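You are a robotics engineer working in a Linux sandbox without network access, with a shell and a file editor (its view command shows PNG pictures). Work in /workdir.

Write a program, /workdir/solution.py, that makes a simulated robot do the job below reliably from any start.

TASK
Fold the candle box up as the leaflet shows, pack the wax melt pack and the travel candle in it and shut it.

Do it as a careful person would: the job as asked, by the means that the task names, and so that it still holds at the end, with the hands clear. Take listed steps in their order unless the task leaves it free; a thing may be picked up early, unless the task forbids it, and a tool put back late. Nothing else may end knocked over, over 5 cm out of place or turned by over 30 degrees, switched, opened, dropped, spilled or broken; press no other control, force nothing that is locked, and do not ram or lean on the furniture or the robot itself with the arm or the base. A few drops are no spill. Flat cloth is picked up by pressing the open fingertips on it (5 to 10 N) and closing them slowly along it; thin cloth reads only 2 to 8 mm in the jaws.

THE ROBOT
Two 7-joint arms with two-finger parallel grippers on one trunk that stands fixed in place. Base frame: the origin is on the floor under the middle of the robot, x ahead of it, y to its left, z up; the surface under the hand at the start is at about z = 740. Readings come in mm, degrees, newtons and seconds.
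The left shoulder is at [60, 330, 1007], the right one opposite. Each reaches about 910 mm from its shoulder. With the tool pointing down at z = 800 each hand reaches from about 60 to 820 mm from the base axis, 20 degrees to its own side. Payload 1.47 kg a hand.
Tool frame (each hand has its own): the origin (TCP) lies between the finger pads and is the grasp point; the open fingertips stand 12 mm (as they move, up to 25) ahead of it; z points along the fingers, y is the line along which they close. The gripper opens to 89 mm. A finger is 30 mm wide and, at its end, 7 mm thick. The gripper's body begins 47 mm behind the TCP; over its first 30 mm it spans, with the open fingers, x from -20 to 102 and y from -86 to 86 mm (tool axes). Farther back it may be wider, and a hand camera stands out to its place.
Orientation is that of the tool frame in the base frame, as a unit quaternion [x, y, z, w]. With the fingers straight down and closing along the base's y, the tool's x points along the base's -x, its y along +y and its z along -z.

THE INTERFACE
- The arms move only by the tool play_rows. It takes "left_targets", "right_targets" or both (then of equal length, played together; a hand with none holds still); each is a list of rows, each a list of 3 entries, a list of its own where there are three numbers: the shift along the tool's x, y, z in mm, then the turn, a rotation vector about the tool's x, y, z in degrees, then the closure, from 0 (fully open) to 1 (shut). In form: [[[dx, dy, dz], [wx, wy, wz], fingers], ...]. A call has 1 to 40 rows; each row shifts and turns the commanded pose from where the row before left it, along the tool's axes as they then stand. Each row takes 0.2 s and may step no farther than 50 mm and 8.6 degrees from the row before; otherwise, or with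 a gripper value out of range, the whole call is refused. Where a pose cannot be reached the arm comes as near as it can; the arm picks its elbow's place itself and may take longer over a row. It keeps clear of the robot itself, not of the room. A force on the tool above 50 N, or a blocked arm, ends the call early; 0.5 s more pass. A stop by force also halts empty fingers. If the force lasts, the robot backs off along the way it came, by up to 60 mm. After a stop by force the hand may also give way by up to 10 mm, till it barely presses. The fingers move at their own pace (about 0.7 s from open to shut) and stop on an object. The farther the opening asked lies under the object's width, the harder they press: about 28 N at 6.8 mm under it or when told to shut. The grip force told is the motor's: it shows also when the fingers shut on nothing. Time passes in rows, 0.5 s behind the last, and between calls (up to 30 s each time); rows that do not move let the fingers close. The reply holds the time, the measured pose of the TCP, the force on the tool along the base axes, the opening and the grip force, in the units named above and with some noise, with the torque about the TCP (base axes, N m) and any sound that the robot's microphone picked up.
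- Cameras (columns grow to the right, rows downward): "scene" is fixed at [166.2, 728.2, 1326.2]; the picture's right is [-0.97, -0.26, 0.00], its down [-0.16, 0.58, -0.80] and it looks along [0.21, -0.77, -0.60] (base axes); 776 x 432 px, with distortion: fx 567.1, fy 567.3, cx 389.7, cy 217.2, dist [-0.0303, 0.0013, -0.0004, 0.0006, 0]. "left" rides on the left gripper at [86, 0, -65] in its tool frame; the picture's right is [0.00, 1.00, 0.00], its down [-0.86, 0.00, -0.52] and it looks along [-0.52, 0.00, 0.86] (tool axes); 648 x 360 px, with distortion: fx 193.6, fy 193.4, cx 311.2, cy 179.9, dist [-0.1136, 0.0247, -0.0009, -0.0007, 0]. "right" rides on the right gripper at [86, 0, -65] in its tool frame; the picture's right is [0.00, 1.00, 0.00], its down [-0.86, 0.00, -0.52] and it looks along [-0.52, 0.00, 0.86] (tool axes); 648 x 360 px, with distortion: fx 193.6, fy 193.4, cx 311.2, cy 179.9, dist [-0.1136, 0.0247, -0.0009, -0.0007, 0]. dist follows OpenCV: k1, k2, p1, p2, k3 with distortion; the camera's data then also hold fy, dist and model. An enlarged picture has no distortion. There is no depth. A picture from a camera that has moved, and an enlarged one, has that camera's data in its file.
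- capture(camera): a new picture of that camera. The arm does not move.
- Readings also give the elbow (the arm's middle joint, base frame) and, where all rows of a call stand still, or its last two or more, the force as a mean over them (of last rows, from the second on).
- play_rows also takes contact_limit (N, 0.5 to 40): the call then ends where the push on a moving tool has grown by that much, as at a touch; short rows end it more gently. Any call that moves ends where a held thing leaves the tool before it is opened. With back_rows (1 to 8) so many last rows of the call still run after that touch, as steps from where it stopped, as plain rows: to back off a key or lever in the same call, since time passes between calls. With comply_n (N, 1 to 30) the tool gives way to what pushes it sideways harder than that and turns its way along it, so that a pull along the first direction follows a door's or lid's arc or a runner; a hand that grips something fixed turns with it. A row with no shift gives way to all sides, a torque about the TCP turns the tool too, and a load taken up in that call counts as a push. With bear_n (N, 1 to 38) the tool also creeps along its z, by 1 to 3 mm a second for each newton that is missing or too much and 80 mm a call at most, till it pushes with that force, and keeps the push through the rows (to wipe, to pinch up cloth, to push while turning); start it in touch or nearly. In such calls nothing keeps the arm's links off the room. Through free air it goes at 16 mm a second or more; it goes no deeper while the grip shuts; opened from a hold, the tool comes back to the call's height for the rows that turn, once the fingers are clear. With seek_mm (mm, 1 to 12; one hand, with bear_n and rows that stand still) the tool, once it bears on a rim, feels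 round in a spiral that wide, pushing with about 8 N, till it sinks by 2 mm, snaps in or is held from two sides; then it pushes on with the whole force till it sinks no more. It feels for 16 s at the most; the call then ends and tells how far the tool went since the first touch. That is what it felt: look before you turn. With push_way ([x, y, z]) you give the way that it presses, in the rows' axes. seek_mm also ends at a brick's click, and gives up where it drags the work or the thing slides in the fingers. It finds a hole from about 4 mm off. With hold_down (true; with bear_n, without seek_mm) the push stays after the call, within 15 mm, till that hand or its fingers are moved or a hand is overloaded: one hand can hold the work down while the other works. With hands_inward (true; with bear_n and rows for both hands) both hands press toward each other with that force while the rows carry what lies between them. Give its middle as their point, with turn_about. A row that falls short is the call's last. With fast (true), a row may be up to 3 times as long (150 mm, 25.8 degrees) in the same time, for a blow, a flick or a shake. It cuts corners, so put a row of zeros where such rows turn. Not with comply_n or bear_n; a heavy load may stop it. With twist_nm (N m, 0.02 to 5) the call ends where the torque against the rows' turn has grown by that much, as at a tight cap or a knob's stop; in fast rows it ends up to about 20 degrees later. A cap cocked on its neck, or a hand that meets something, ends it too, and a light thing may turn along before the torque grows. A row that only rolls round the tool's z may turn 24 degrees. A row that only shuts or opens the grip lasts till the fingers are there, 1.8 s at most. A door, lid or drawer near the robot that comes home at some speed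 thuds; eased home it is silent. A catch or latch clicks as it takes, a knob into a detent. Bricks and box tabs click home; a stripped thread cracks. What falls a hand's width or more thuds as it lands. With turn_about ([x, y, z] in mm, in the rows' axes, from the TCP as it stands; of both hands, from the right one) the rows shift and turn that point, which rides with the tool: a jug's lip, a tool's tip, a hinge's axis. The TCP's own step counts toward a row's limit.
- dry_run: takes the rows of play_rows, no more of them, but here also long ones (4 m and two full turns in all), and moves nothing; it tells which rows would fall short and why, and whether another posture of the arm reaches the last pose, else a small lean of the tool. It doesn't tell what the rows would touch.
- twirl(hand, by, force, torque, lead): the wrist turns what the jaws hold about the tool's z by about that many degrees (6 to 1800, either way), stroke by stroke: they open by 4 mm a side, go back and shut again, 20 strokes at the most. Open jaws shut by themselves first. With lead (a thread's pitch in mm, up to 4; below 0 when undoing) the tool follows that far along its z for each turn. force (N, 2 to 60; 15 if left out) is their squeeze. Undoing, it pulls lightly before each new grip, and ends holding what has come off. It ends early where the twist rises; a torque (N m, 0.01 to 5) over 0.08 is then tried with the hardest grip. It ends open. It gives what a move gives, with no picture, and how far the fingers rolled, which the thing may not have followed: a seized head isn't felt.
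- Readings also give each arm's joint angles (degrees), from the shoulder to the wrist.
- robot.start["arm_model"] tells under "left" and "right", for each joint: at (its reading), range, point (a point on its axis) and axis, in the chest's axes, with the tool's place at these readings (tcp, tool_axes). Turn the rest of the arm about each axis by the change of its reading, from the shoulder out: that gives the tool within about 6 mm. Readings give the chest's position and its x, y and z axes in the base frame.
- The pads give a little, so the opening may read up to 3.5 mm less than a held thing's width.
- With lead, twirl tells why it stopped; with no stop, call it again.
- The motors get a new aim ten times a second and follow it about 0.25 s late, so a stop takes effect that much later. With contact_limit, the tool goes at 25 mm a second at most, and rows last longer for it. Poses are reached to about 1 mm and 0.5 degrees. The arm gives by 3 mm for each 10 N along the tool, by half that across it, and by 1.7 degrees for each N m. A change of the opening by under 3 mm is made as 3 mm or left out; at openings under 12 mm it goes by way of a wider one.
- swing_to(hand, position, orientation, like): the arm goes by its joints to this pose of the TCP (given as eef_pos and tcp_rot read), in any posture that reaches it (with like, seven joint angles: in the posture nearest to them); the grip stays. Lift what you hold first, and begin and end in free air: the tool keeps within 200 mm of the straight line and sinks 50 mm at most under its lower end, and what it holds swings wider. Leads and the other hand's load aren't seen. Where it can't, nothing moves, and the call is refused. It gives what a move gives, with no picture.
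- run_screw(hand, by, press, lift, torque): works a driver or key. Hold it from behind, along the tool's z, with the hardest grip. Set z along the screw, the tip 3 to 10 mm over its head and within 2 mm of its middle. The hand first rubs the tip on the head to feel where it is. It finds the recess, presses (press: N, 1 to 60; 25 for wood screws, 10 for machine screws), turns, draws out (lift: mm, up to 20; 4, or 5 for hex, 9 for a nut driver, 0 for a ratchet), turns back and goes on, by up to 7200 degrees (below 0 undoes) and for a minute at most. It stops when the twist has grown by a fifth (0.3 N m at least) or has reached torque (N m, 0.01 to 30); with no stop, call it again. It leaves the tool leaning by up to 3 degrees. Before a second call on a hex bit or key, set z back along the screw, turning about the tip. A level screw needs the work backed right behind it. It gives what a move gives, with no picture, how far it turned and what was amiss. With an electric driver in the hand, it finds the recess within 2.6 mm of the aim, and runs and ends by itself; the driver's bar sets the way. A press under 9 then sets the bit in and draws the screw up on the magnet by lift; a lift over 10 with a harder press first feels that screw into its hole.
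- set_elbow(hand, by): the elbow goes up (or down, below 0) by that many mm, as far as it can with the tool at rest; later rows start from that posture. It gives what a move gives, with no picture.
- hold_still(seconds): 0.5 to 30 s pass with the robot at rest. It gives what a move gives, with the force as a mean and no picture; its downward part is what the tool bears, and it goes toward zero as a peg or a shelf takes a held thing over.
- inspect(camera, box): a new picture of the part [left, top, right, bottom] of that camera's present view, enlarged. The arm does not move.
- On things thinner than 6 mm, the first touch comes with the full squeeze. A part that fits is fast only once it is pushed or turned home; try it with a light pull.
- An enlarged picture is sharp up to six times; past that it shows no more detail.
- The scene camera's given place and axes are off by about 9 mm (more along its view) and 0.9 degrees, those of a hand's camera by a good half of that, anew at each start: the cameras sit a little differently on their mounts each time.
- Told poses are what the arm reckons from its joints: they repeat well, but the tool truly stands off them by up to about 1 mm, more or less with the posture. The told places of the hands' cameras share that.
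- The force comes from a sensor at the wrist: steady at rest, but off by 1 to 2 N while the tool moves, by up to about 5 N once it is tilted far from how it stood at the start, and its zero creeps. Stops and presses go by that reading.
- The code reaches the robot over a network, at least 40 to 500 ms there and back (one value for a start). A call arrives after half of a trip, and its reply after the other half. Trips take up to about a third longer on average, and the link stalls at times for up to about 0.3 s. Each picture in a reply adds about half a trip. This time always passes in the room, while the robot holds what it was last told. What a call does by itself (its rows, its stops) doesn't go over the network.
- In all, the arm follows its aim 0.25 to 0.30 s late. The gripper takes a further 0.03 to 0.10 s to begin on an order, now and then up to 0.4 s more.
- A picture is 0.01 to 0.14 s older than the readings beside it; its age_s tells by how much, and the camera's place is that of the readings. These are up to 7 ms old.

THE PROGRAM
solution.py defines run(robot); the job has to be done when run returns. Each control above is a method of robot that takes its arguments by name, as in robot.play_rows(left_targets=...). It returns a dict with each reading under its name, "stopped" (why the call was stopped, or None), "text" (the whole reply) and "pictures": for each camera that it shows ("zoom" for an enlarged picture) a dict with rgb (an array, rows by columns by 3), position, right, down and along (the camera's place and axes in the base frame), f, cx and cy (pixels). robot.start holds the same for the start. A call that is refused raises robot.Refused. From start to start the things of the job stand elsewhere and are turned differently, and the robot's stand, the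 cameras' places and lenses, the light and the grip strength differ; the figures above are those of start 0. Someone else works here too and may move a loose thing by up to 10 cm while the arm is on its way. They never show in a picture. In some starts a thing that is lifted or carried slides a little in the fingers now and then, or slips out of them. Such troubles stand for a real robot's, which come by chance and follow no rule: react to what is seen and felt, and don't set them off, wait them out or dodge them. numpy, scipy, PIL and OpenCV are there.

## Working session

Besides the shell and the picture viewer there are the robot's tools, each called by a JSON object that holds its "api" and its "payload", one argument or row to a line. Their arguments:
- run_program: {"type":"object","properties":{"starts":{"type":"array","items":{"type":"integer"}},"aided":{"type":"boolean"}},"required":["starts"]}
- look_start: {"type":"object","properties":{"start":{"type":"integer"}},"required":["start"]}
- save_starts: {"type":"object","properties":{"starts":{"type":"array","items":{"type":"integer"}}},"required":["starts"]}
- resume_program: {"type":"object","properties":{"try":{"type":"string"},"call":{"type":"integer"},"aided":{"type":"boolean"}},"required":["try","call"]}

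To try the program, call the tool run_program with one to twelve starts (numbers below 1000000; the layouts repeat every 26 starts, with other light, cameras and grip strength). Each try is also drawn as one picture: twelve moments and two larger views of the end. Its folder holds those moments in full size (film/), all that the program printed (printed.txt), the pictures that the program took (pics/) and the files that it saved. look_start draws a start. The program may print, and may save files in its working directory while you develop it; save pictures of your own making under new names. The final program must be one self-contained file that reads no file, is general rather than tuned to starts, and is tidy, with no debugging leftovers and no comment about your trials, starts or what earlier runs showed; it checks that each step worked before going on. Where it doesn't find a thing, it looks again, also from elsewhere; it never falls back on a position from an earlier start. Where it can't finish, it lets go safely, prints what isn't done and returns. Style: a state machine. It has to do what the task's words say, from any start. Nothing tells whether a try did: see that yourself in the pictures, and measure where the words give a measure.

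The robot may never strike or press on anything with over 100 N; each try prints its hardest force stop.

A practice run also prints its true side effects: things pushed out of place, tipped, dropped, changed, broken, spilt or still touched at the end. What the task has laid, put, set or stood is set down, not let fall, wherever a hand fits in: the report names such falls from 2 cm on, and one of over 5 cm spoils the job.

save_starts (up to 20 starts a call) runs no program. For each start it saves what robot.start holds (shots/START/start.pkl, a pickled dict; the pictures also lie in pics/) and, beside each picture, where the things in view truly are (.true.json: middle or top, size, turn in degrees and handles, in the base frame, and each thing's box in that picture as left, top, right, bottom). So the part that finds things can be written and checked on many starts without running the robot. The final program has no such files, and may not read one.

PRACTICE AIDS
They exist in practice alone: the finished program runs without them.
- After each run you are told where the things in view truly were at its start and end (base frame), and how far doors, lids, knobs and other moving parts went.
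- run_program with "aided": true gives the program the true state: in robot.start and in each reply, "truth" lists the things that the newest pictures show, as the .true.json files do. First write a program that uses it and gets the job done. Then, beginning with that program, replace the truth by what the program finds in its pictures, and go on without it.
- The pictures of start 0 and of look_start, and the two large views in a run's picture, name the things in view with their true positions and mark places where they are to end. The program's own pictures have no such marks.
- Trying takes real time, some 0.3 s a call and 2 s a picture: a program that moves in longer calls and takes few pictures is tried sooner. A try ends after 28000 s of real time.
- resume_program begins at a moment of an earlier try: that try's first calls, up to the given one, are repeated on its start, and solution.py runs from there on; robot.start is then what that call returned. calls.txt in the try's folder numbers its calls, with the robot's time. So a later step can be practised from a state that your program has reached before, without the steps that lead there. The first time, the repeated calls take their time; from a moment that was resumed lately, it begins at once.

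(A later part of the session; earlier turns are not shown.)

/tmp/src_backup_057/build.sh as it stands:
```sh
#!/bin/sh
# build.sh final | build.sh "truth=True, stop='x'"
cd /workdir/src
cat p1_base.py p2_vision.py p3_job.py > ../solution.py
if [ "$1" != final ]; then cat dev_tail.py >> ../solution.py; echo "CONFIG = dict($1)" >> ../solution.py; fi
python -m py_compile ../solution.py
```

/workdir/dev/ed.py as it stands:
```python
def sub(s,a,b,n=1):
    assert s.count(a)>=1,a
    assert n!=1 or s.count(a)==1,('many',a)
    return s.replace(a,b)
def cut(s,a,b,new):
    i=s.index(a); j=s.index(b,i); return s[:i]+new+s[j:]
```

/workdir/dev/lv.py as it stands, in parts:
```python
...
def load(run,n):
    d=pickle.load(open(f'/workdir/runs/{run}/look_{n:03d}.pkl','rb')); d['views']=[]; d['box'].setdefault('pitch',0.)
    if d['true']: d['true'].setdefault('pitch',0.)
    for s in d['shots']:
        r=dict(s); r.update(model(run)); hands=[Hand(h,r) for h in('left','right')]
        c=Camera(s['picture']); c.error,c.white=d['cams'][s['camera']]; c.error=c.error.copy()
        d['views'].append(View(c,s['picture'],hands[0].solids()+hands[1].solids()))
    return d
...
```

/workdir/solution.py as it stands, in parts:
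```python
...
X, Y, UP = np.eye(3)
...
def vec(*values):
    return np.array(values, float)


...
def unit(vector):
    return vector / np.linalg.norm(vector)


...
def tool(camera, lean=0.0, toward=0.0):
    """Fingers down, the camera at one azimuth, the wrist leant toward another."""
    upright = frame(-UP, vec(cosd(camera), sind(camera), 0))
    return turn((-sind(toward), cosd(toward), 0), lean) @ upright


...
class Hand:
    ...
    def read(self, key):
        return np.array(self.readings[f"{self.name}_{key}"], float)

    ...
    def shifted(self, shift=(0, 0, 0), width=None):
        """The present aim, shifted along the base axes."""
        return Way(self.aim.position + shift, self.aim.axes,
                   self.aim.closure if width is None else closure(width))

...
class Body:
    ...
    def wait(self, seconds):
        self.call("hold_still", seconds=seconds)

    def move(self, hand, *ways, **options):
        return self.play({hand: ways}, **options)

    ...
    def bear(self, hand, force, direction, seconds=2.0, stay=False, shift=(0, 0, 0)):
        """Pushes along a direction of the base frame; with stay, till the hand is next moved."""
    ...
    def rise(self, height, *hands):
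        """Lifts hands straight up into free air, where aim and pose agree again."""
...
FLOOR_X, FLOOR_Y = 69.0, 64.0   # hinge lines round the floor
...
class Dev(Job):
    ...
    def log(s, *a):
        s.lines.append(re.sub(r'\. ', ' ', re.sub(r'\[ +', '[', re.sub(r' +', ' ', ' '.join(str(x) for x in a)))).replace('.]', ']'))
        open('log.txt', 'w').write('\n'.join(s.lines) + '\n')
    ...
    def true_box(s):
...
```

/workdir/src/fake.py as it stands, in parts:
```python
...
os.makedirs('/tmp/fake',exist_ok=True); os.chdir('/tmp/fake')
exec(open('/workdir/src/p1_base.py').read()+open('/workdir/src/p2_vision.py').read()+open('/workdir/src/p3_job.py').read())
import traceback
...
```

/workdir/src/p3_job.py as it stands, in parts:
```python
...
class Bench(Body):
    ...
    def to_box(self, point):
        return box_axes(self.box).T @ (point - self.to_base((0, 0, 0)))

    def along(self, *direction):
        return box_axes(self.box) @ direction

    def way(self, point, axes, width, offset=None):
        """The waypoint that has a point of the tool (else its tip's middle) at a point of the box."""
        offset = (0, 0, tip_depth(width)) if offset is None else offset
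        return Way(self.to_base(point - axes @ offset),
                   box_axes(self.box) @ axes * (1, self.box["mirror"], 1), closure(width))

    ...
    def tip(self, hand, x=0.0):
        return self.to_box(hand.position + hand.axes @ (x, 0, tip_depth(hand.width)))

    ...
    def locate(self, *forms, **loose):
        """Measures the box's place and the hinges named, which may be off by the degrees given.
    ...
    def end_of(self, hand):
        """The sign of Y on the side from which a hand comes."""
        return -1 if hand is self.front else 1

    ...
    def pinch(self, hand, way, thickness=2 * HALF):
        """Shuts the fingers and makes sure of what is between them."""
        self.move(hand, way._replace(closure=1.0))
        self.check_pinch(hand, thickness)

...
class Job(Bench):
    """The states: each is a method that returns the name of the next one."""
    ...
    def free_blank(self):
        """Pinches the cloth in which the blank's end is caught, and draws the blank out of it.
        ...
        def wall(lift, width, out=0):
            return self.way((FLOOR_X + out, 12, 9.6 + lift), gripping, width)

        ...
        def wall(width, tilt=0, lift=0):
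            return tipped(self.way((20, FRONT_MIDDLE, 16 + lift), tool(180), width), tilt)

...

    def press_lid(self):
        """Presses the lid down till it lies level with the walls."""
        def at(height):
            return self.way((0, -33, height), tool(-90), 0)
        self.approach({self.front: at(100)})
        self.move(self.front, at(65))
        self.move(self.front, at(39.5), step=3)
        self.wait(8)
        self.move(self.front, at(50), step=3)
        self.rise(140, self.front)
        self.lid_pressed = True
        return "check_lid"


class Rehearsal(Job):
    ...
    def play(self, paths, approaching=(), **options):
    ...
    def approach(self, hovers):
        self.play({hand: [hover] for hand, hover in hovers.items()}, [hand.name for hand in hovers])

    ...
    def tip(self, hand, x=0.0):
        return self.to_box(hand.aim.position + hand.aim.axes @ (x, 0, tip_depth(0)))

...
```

```bash
cd /workdir; for n in 54 56 77 80 82 103; do echo "--- $n"; sed -n '/lifted/,$p' runs/070_start$n/log.txt | sed -E 's/ t[0-9]+//; s/-shirt\[[^]]*\]//; s/box\[[^]]*\]//; s/@\[[^]]*\]//g' | tr '\n' '|' | sed -E 's/\| c /  c/g; s/ +/ /g' | tr '|' '\n' | cut -c1-170; done
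```

```text
--- 54
 c lifted [-38 233 6] [-36 201 1] K [-45 218 25] F [-44 161 15]
#16 F F[-0.6 0.4 -1.6] w8.8 LID=2 
#17 K F[-0.8 0.9 -3.2] K[0.3 -1.3 1.9] w8.8 LID=3 FL=2 c41 [-41 229 8] [-37 201 1] K [-44 217 39] F [-45 184 11]
#18 K F[-1.6 2.2 -8.7] K[0.6 -1.5 5.6] w8.8 LID=7 FL=8 tee[12 25 9 0] c55 [-42 229 16] [-37 201 5] K [-44 217 52] F [-46 184 14]
#19 K F[-1.9 3.1 -11.3] K[0.6 -1.8 7.7] w8.4 LID=8 FL=10 c63 [-43 229 20] [-37 201 8] K [-44 216 59] F [-47 183 16]
#20 K F[-2.5 3.5 -14.3] K[1.4 -1.5 9.6] w8.4 LID=10 FL=14 tee[19 32 12 0] c71 [-42 228 25] [-38 201 11] K [-43 215 67] F [-47 183 19]
#21 K F[-0 0.9 -10.7] K[1.1 -1.9 6.7] w8.4 FL=40 tee[26 44 10 0] c79 [-44 239 40] [-39 202 9] K [-45 215 79] F [-47 183 17]
#22 K F[-1.5 2.2 -12.3] K[1.2 -1 8.7] w8.4 FL=43 tee[27 55 9 0] c87 [-49 237 49] [-38 204 8] K [-42 216 85] F [-46 183 18]
#23 K F[-2 2 -14.1] K[0.8 -0.9 10.7] w8.4 FL=49 tee[32 60 11 0] c95 [-47 237 56] [-39 206 11] K [-42 214 93] F [-46 183 20]
#24 K F[-1.2 -0.8 -11.4] K[1.5 1.1 9.7] w8.4 FL=22 tee[41 68 11 0] c103 [-45 232 65] [-37 207 8] K [-43 213 101] F [-45 184 18]
#25 K F[-1.7 -1.2 -14 ] K[1.1 1.6 12.2] w8.4 tee[49 74 15 0] c111 [-44 230 72] [-37 207 12] K [-43 211 108] F [-45 183 20]
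#26 K F[-2.5 -1 -17.3] K[1.3 2 15.1] w8.0 LID=13 tee[62 82 18 0] c119 [-42 229 80] [-37 208 15] K [-42 209 115] F [-45 182 22]
#27 K F[-2.7 -1.1 -20 ] K[2.2 2.7 17 ] w8.0 LID=15 tee[77 87 22 0] c127 [-40 227 86] [-36 209 19] K [-40 208 122] F [-44 182 25]
#28 K F[-2.3 -1.9 -21.8] K[2 2.3 18 ] w8.0 LID=17 tee[84 95 25 0] c135 [-43 227 94] [-39 207 22] K [-42 206 131] F [-46 180 27]
#29 K F[-3.9 -0.8 -25.4] K[2.1 2.4 21.3] w8.0 LID=18 tee[83 103 29 0] c143 [-41 225 102] [-38 207 26] K [-40 206 139] F [-45 180 30]
#30 K F[-3.4 -1 -25.3] K[1.9 2.5 20.4] w7.6 c148 [-40 225 107] [-38 207 26] K [-40 205 143] F [-46 180 30]
#31 K F[3.8 -1.5 -12 ] w6.7 LID=-27 RW=2 BW=77 RBE=58 FL=14 LBE=62 FW=-18 tee[115 127 46 0] stopped in row 1 (right hand): the force on the tool passed its limit at 57 N 
#32 L1042 K F[-1.2 0.5 -3.1] LID=0 BW=45 RBE=44 LBE=49 FW=-14 tee[121 28 50 0] 
#33 L1043 K F[-2 0.8 -3.5] 
#34 L1044 K F[-2.1 0.7 -3.5] 
#35 L1042 F F[-2 0.7 -3.5] 
#36 L1043 F BW=42 LID=-17 tee[127 32 44 0] 
#37 L1044 F 
end real1350 19:42:43 edge 252.0 (np.float64(-316.0), np.float64(240.0)) {'LID': -17, 'FL': 14, 'RW': 2, 'BW': 42, 'RBE': 44, 'LBE': 49, 'FW': -14}
--- 56
 c lifted [89 244 2] [62 216 2] K [56 232 24] F [51 175 13]
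#15 F F[-0.7 0.6 -2.8] K[-0.2 -1.7 2.1] w7.6 LID=3 FL=4 candle[627 174 754] 
#16 K F[-0.1 -0.1 -1.9] K[-0.2 -0.8 1.9] w7.6 FL=2 c33 [88 239 2] [59 214 1] K [56 225 32] F [53 193 9]
#17 K F[-1.1 0.3 -5.4] K[-0.3 -0.6 4.9] w7.6 FL=4 tee[5 33 24 0] c47 [82 240 2] [61 215 1] K [56 225 45] F [53 194 11]
#18 K F[-0.7 0.3 -7.6] K[-0.5 -0.5 6.5] w7.6 LID=6 FL=5 tee[5 39 23 0] c55 [74 240 3] [61 215 4] K [56 223 52] F [52 193 14]
#19 K F[-0 -0.5 -6.6] K[-0.9 0.3 5.8] w7.6 FL=2 tee[5 45 19 0] c63 [68 241 6] [64 218 4] K [56 223 60] F [52 193 13]
#20 K F[-0.5 -0.1 -9.8] K[-0.9 0.1 8.1] w7.6 LID=7 c71 [68 240 12] [63 218 9] K [56 222 67] F [51 193 16]
#21 K F[-0.3 -1.2 -4.3] K[-1.1 0.1 4.6] w5.5 LID=5 tee[5 38 20 0] c79 [74 244 2] [63 217 3] K [55 224 77] F [52 193 13]
#22 K F[-0.8 -0.3 -6 ] K[-0.6 -0.2 5.4] w3.9 c87 [76 244 1] [61 218 3] K [57 223 84] F [52 193 12]
#23 K F[-1.3 -1 -10.1] K[-0.2 0.4 8.7] w3.9 LID=8 c95 [76 241 1] [68 216 9] K [56 221 91] F [52 193 17]
#24 K F[-1.4 -0.4 -13.9] K[-0.2 0.9 11.9] w3.9 LID=10 c103 [77 239 1] [69 215 14] K [58 220 99] F [52 193 20]
#25 K F[-1.7 -0.6 -18.3] K[-0.2 0.7 15.5] w3.9 LID=14 c111 [77 236 1] [70 212 21] K [58 217 108] F [52 191 25]
#26 K F[-1.6 -0.2 -21.6] K[0.2 0.8 18.2] w3.9 LID=17 tee[5 36 28 0] c119 [78 233 1] [71 210 26] K [60 213 116] F [52 189 29]
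#27 K F[-2.1 -0.2 -25.4] K[0.3 1.1 21.7] w3.9 LID=19 c127 [78 231 1] [70 208 31] K [60 211 122] F [52 188 33]
#28 K F[-2.1 -0.1 -26 ] K[-0.1 1.2 22.1] w3.9 tee[5 36 36 0] c132 [79 231 1] [65 213 33] K [61 211 127] F [52 189 34]
#29 K F[-2 -0.9 -26.9] K[0.1 0.3 22.9] w3.9 LID=12 FL=9 BW=6 tee[5 36 53 0] c137 [79 231 1] [61 208 49] K [61 211 133] F [52 190 35]
#30 K w3.9 LID=3 FL=-1 BW=-2 tee[5 36 97 0] c142 [78 234 2] [39 199 85] K [57 217 147] F [56 183 7]
#31 K w3.9 c156 [78 234 2] [43 196 92] K [58 216 155] F [55 183 8]
MOST 22.9
#34 KF w3.9 tee[5 34 62 0] cdown [80 235 1] [20 213 11] K [60 237 18] F [49 124 60]
end real1325 19:42:19 edge 300.0 (np.float64(-216.0), np.float64(336.0)) {'LID': 3, 'FL': -1, 'BW': -2}
--- 77
 c lifted [-53 221 9] [-67 186 3] K [-61 212 27] F [-64 155 14]
#16 F F[-0.9 0.3 -1.4] w8.1 LID=2 
#17 K F[-1 0.9 -5.3] K[1.2 -1.2 3.9] w8.1 LID=7 c43 [-53 221 12] [-67 186 3] K [-58 212 41] F [-63 180 13]
#18 K F[-1.4 1.7 -8.2] K[1.1 -0.7 6.1] w7.5 LID=8 FL=2 c51 [-53 220 16] [-68 185 6] K [-58 211 48] F [-63 179 15]
#19 K F[-1.7 2.1 -11.6] K[1 -1.3 8.2] w7.5 LID=11 tee[22 18 14 4] c59 [-53 220 19] [-67 185 9] K [-57 210 57] F [-62 179 18]
#20 K F[-1.3 2.5 -13.8] K[0.6 -1.6 9.7] w7.2 LID=12 FL=7 tee[28 21 14 4] c67 [-52 220 23] [-65 185 10] K [-54 209 65] F [-61 179 20]
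#21 K F[-1.5 3.2 -16.4] K[1.1 -1.2 11.7] w7.2 LID=14 c75 [-52 220 26] [-67 186 12] K [-54 210 72] F [-62 179 22]
#22 K F[-2.2 3.3 -20.1] K[1.5 -1.3 13.9] w6.9 LID=16 FL=9 tee[41 28 17 4] c83 [-53 218 30] [-66 185 15] K [-54 208 79] F [-62 177 24]
#23 K F[-2.4 3 -20 ] K[0.9 -1.7 13.2] w6.3 FL=15 tee[53 28 16 4] c91 [-54 218 30] [-68 185 15] K [-53 208 88] F [-62 178 25]
#24 K F[-0.6 -0.3 -1.9] K[0.8 0.6 1.7] w6.0 LID=4 FL=4 tee[72 17 16 4] c99 [-54 221 7] [-72 187 2] K [-68 203 100] F [-69 171 11]
#25 K F[-0.8 -1.4 -4.1] K[0.7 1.1 4.2] w6.0 LID=5 c113 [-52 221 10] [-70 186 4] K [-66 202 112] F [-68 171 12]
#26 K F[-0.8 -1.3 -6.2] K[0.9 1.4 5.6] w6.0 RW=2 tee[67 21 18 4] c121 [-52 222 13] [-71 187 5] K [-67 202 120] F [-68 172 14]
#27 K w5.1 RW=0 LID=3 tee[120 16 18 4] c129 [-55 221 6] [-71 189 1] K [-66 202 129] F [-67 170 10]
#28 K F[0.2 -0 -3.3] K[0.1 -0.3 1.9] w5.1 LID=5 tee[125 17 18 4] c143 [-51 222 9] [-67 190 2] K [-63 203 141] F [-65 171 11]
#29 K F[0.1 0.8 -6.4] K[-0.1 -0.4 4.1] w5.1 LID=8 tee[131 19 18 4] c157 [-54 221 15] [-69 189 6] K [-63 202 154] F [-67 170 14]
MOST 13.9
#32 KF K[0.3 0.7 -2.5] w5.1 LID=1 tee[113 10 11 4] cdown [-53 222 1] [-71 190 1] K [-75 212 22] F [-64 120 60]
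end real1106 19:39:11 edge 248.0 (np.float64(-320.0), np.float64(236.0)) {'LID': 1, 'FL': 4, 'RW': 0}
--- 80
 c lifted [-45 233 8] [-39 202 1] K [-50 213 24] F [-49 156 14]
#16 F w8.4 LID=2 
#17 K F[0.1 0.9 -3.7] K[-0.5 -1.7 2.6] w8.4 LID=5 FL=6 c39 [-47 231 13] [-40 201 4] K [-50 212 37] F [-51 179 12]
#18 K F[-0.2 1.4 -5.8] K[-0.2 -1.9 4.1] w8.4 LID=8 FL=10 tee[35 35 25 4] c47 [-44 231 18] [-37 201 6] K [-46 212 44] F [-49 179 14]
#19 K F[-0.9 2.5 -9.1] K[-0.4 -2.3 6.3] w8.4 LID=10 FL=13 c55 [-45 230 23] [-38 200 9] K [-47 212 52] F [-50 179 16]
#20 K F[0.5 1.1 -7.3] K[-0.8 -3.2 3.4] w8.4 LID=11 FL=23 tee[42 43 25 4] c63 [-47 237 34] [-39 200 11] K [-47 211 61] F [-50 178 18]
#21 K F[0.3 -0 -2.6] K[-0.5 -0.3 2.9] w8.4 LID=4 FL=18 tee[48 58 23 6] c71 [-52 237 49] [-38 204 2] K [-47 213 70] F [-48 180 11]
#22 K F[0.5 -0.4 -4.5] K[-0.2 -0.1 4.4] w8.4 tee[53 64 22 6] c79 [-52 235 56] [-38 204 4] K [-47 211 78] F [-48 180 13]
#23 K F[0.3 -0.7 -6.4] K[-0.3 0 6.3] w8.4 LID=6 tee[59 71 20 6] c87 [-52 235 64] [-38 204 5] K [-46 211 85] F [-49 180 14]
#24 K F[-0.1 -0.5 -8.7] K[-0.3 0.6 7.9] w8.4 LID=8 tee[66 77 19 6] c95 [-50 234 71] [-38 205 8] K [-46 210 92] F [-49 179 16]
#25 K F[-0.3 -0.8 -11.7] K[0.3 1 10.2] w8.4 LID=10 tee[77 84 20 6] c103 [-49 233 79] [-37 206 12] K [-44 208 100] F [-48 178 19]
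#26 K F[-0.5 -1 -14.1] K[0 1.1 12.7] w8.4 LID=12 tee[102 92 20 6] c111 [-50 231 87] [-38 208 16] K [-44 207 108] F [-48 178 21]
#27 K F[-1 -1.1 -16.7] K[0.4 1.5 14.7] w8.4 LID=14 tee[106 98 22 6] c119 [-48 230 94] [-37 209 19] K [-44 206 115] F [-48 178 23]
#28 K F[-1.5 -1 -20 ] K[0.6 1.4 16.8] w8.4 LID=17 tee[110 104 24 6] c127 [-51 227 100] [-41 208 23] K [-46 203 122] F [-51 176 25]
#29 K F[-2.1 -0.4 -23.5] K[1.1 1.5 19.4] w8.4 LID=20 tee[112 113 29 6] c135 [-48 226 110] [-39 208 28] K [-44 202 131] F [-50 175 28]
#30 K F[-2.6 -0.7 -26.5] K[1.3 1.7 21.9] w8.4 LID=21 c143 [-47 224 115] [-39 207 31] K [-43 201 137] F [-50 175 30]
#31 K F[-2.8 -0.1 -26.9] K[1.2 1.5 21.6] w8.1 tee[114 121 33 6] c148 [-45 223 119] [-39 206 32] K [-43 200 142] F [-50 174 31]
#32 K F[-3.2 0.1 -28.7] K[1.6 1.6 23.1] w8.1 c153 [-45 223 123] [-39 207 34] K [-43 200 147] F [-50 174 32]
MOST 21.9
#35 KF K[-1.5 0.4 -8.2] w8.1 FL=4 BW=-2 LID=4 tee[104 29 11 7] cdown [-56 246 14] [-39 211 0] K [-50 221 20] F [-43 104 61]
end real1262 19:41:47 edge 248.0 (np.float64(-328.0), np.float64(240.0)) {'FL': 4, 'LID': 4, 'BW': -2}
--- 82
 c lifted [87 242 2] [59 215 2] K [53 229 25] F [48 173 14]
#15 F F[-0.2 -0.6 -2.5] w6.8 FL=3 
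#16 K F[-1.6 0.1 -7.2] K[0.7 -0.7 4.6] w6.8 LID=5 FL=10 c41 [82 241 2] [61 215 2] K [55 226 38] F [51 195 13]
#17 K F[-1.3 0.1 -9.5] K[0.6 -1.5 6 ] w6.8 LID=7 FL=14 tee[4 34 23 0] c49 [76 241 2] [61 216 5] K [55 225 45] F [50 195 16]
#18 K F[-1.1 -0.6 -9.1] K[0.4 -0.3 6.3] w6.8 FL=9 tee[4 42 22 0] c57 [67 241 5] [61 216 5] K [54 224 53] F [50 195 15]
#19 K F[-0.6 -1.1 -11.4] K[0.3 -0.6 8 ] w6.8 FL=11 c65 [69 240 14] [65 216 8] K [55 224 63] F [50 195 17]
#20 K F[-1 -0.8 -13.5] K[-0.2 -0.1 9 ] w6.8 LID=10 c73 [69 238 22] [64 215 11] K [55 222 70] F [50 194 20]
#21 K F[-1.3 -1.4 -15.5] K[0.3 1 11.1] w6.8 LID=12 FL=14 tee[4 48 22 0] c81 [70 238 29] [64 216 15] K [56 221 78] F [50 194 22]
#22 K F[-1.8 -1.2 -18.9] K[0.8 1.3 14 ] w6.8 LID=14 FL=16 tee[4 55 25 0] c89 [70 234 38] [65 216 20] K [56 219 87] F [50 193 26]
#23 K F[-2.2 -1.3 -21.9] K[1 1.2 16.5] w6.8 LID=16 c97 [72 231 45] [66 215 25] K [57 216 94] F [51 191 29]
#24 K F[-1.1 -3.2 -13.1] K[0.5 0.6 8.8] w4.4 LID=11 FL=12 tee[4 47 20 0] c105 [73 237 29] [65 215 12] K [54 221 106] F [51 193 22]
#25 K F[-1.3 -1 -15.1] K[0.4 1.3 11.1] w4.0 c113 [74 230 18] [65 215 13] K [56 221 111] F [51 193 22]
#26 K F[-1.1 -1.6 -15.6] K[0.3 1.1 11.9] w4.0 c121 [73 228 19] [65 214 14] K [56 220 120] F [51 192 23]
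#27 K F[0.5 -2 -6.9] w3.2 LID=-2 FL=4 LBE=33 BW=25 RBE=22 candle[670 179 754] tee[3 26 15 0] stopped in row 1 (right hand): the force on the tool passed its limit at 50 N
#28 L1042 K F[0.3 -1.9 -7.1] 
#29 L1043 K F[0.1 -1.6 -7 ] 
#30 L1044 K F[0.2 -2 -7 ] 
#31 L1042 F F[0.2 -2 -7 ] 
#32 L1043 F F[-0.1 -1.6 -1.8] LID=-10 tee[3 26 23 0] 
#33 L1044 F F[-0.3 -1.7 -1.8] 
end real1188 19:40:03 edge 300.0 (np.float64(-212.0), np.float64(336.0)) {'LID': -10, 'FL': 4, 'LBE': 33, 'BW': 25, 'RBE': 22}
--- 103
 c lifted [-49 222 9] [-66 187 2] K [-60 220 26] F [-69 164 15]
#16 F F[-1.1 1.3 -2.4] K[0.3 -1.6 0.9] w8.7 LID=2 
#17 K F[-1.5 2 -8.7] K[0.6 -1.6 5.9] w8.7 LID=7 tee[50 34 40 29] c41 [-53 221 13] [-68 184 2] K [-60 215 38] F [-67 183 15]
#18 K F[-1.5 1.5 -9.7] K[0.4 -1.1 6.9] w8.4 tee[58 34 39 29] c49 [-53 221 15] [-68 184 3] K [-60 214 46] F [-68 183 16]
#19 K F[-1.4 1.2 -9.3] K[0.4 -0.7 6.3] w8.4 FL=2 tee[67 34 40 29] c57 [-53 221 15] [-66 185 4] K [-60 213 54] F [-68 183 16]
#20 K F[-2 1.5 -13.4] K[0.7 -0.2 9 ] w8.4 LID=10 tee[76 34 40 29] c65 [-53 221 19] [-66 185 7] K [-60 213 61] F [-68 182 19]
#21 K F[-2.5 1.4 -16.2] K[0.7 -0.4 11.5] w8.1 LID=12 tee[92 36 39 30] c73 [-53 220 22] [-66 185 9] K [-59 211 68] F [-68 182 21]
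#22 K F[-2.4 1.4 -18.8] K[1 0.5 13.7] w8.1 RW=-2 LID=13 FL=5 tee[98 37 39 30] c81 [-54 219 26] [-66 184 12] K [-59 209 76] F [-68 181 23]
#23 K w5.9 RW=-0 LID=2 FL=1 tee[102 30 36 30] c89 [-52 222 4] [-70 186 1] K [-65 208 88] F [-68 176 9]
#24 K F[-0.9 -1.2 -2.1] w5.3 tee[123 31 35 30] c103 [-52 221 6] [-69 187 1] K [-64 207 101] F [-69 175 10]
#25 K F[-0.7 -1 -1.3] w5.3 tee[138 31 35 30] c117 [-52 221 5] [-70 187 1] K [-64 207 116] F [-68 175 9]
#26 K F[-0.6 -0.6 -1.9] w5.3 tee[144 31 35 30] c131 [-52 221 6] [-70 187 1] K [-64 208 129] F [-69 175 10]
#27 K F[-0.5 -0.1 -4.6] K[-0.1 -0.6 2.6] w5.3 LID=4 c145 [-53 221 10] [-70 187 1] K [-64 207 143] F [-69 175 12]
#28 K F[-0.4 0.8 -6.1] K[-0.2 -0.6 4 ] w5.3 LID=7 tee[150 31 35 30] c153 [-50 220 13] [-66 187 2] K [-60 207 150] F [-67 175 13]
MOST 13.7
#31 KF K[-1.2 1.2 -3.4] w5.3 LID=1 tee[124 34 38 30] cdown [-53 221 4] [-71 187 1] K [-82 244 20] F [-72 124 60]
end real1220 19:40:35 edge 248.0 (np.float64(-304.0), np.float64(236.0)) {'LID': 1, 'FL': 1, 'RW': 0}
```

```bash
cd /workdir
python - <<'E'
exec(open('/workdir/dev/ed.py').read())
p='/workdir/src/p3_job.py'; s=open(p).read()
s=cut(s,"    def press_lid(self):","        self.rise(140, self.front)",'''    def press_lid(self):
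        """Presses the front wall's top flat, then the lid till it lies level with the walls."""
        def at(y, height):
            return self.way((0, y, height), tool(-90), 0)
        self.approach({self.front: at(-33, 100)})
        self.locate()
        self.move(self.front, at(-70, 65), at(-70, 50))
        self.bear(self.front, 30, -UP, stay=True)
        self.wait(6)
        self.move(self.front, at(-70, 55), at(-33, 55), step=8)
        self.move(self.front, at(-33, 39.5), step=3)
        self.wait(8)
        self.move(self.front, at(-33, 50), step=3)
''')
open(p,'w').write(s)
E
cat > dev/exp_draw.py <<'E'

import json
def start_number(s):
    p = s.robot.start['pictures']; key = np.concatenate([np.array(p[c]['rgb']).mean((0, 1)) for c in ('left', 'right', 'scene')])
    m = json.load(open('/workdir/dev/startkeys.json')); return int(min(m, key=lambda n: np.abs(m[n] - key).sum()))
def corners(s, tag=''):
    t, b = s.truth.get('yellow t-shirt'), s.true_box()
    if t and b:
        keep = s.box; s.box = b
        s.log('    c', tag, *[s.to_box(vec(*c)).round().astype(int) for c in t['own_corners'][1:3]], 'K', s.tip(s.left).round().astype(int), 'F', s.tip(s.right).round().astype(int)); s.box = keep
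def draw(s):
    if isinstance(s, Rehearsal): return Job.free_blank(s)
    n = start_number(s); v = (n // 26 - 2) % 4; s.log('START', n, 'variant', v); t0 = time.time()
    left, right = s.hands; end = s.end_of(left); wall, caught = partial(s.near_wall, -end), s.to_box(s.snag)
    def over_cloth(height, width): return s.way(caught + height * UP, tool(90 * end, 12, 90 * end), width)
    s.approach({left: over_cloth(120, 60), right: wall(100, 30)})
    s.locate(); caught = s.to_box(s.snag)
    s.move(right, *(wall(z, 30) for z in (100, 70, 45, 30, 10))); s.pinch(right, right.aim)
    s.move(left, over_cloth(45, 60)); s.move(left, over_cloth(5, 60), contact_limit=6, step=4)
    height = s.tip(left)[2]
    s.move(left, *(over_cloth(height - sink, width) for sink, width in enumerate(np.linspace(48, 0, 4))))
    s.move(left, over_cloth(height + 6, 0), step=2); s.fresh = {}; corners(s, 'pinched')
    line = s.along(*unit(caught - (FLOOR_X, 0, 0))); gone = most = 0; pressed = False
    while gone < 190 and time.time() - t0 < 2000:
        f = right.force @ line; most = max(most, f)
        if f > 36 or left.width < .8: break
        if v == 1 and f > 6 and gone > 55 and not pressed:
            pressed = True; s.bear(left, 22, -UP, stay=True); corners(s, 'pressed')
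        step = 20 if f < 3 else 11; gone += step
        s.move(right, right.shifted(-step * line), step=8); corners(s, gone)
    s.log('MOST', most)
    s.play({left: [left.shifted(width=50)] * 2, right: [right.shifted(width=30)] * 2}); s.rise(100, left, right); corners(s, 'end')
    return 'done'
_free = Dev.free_blank
Dev.free_blank = lambda s: draw(s) if s.layout in (2, 4, 25) else _free(s)
E
sh src/build.sh "truth=False, tries=2"; cat dev/exp_draw.py >> solution.py; python -m py_compile solution.py; (timeout 500 python src/fake.py 0 8 | tail -5)
```

```text
room 0 0 -40 0
The box is folded, packed and shut.
The box is folded, packed and shut.
```

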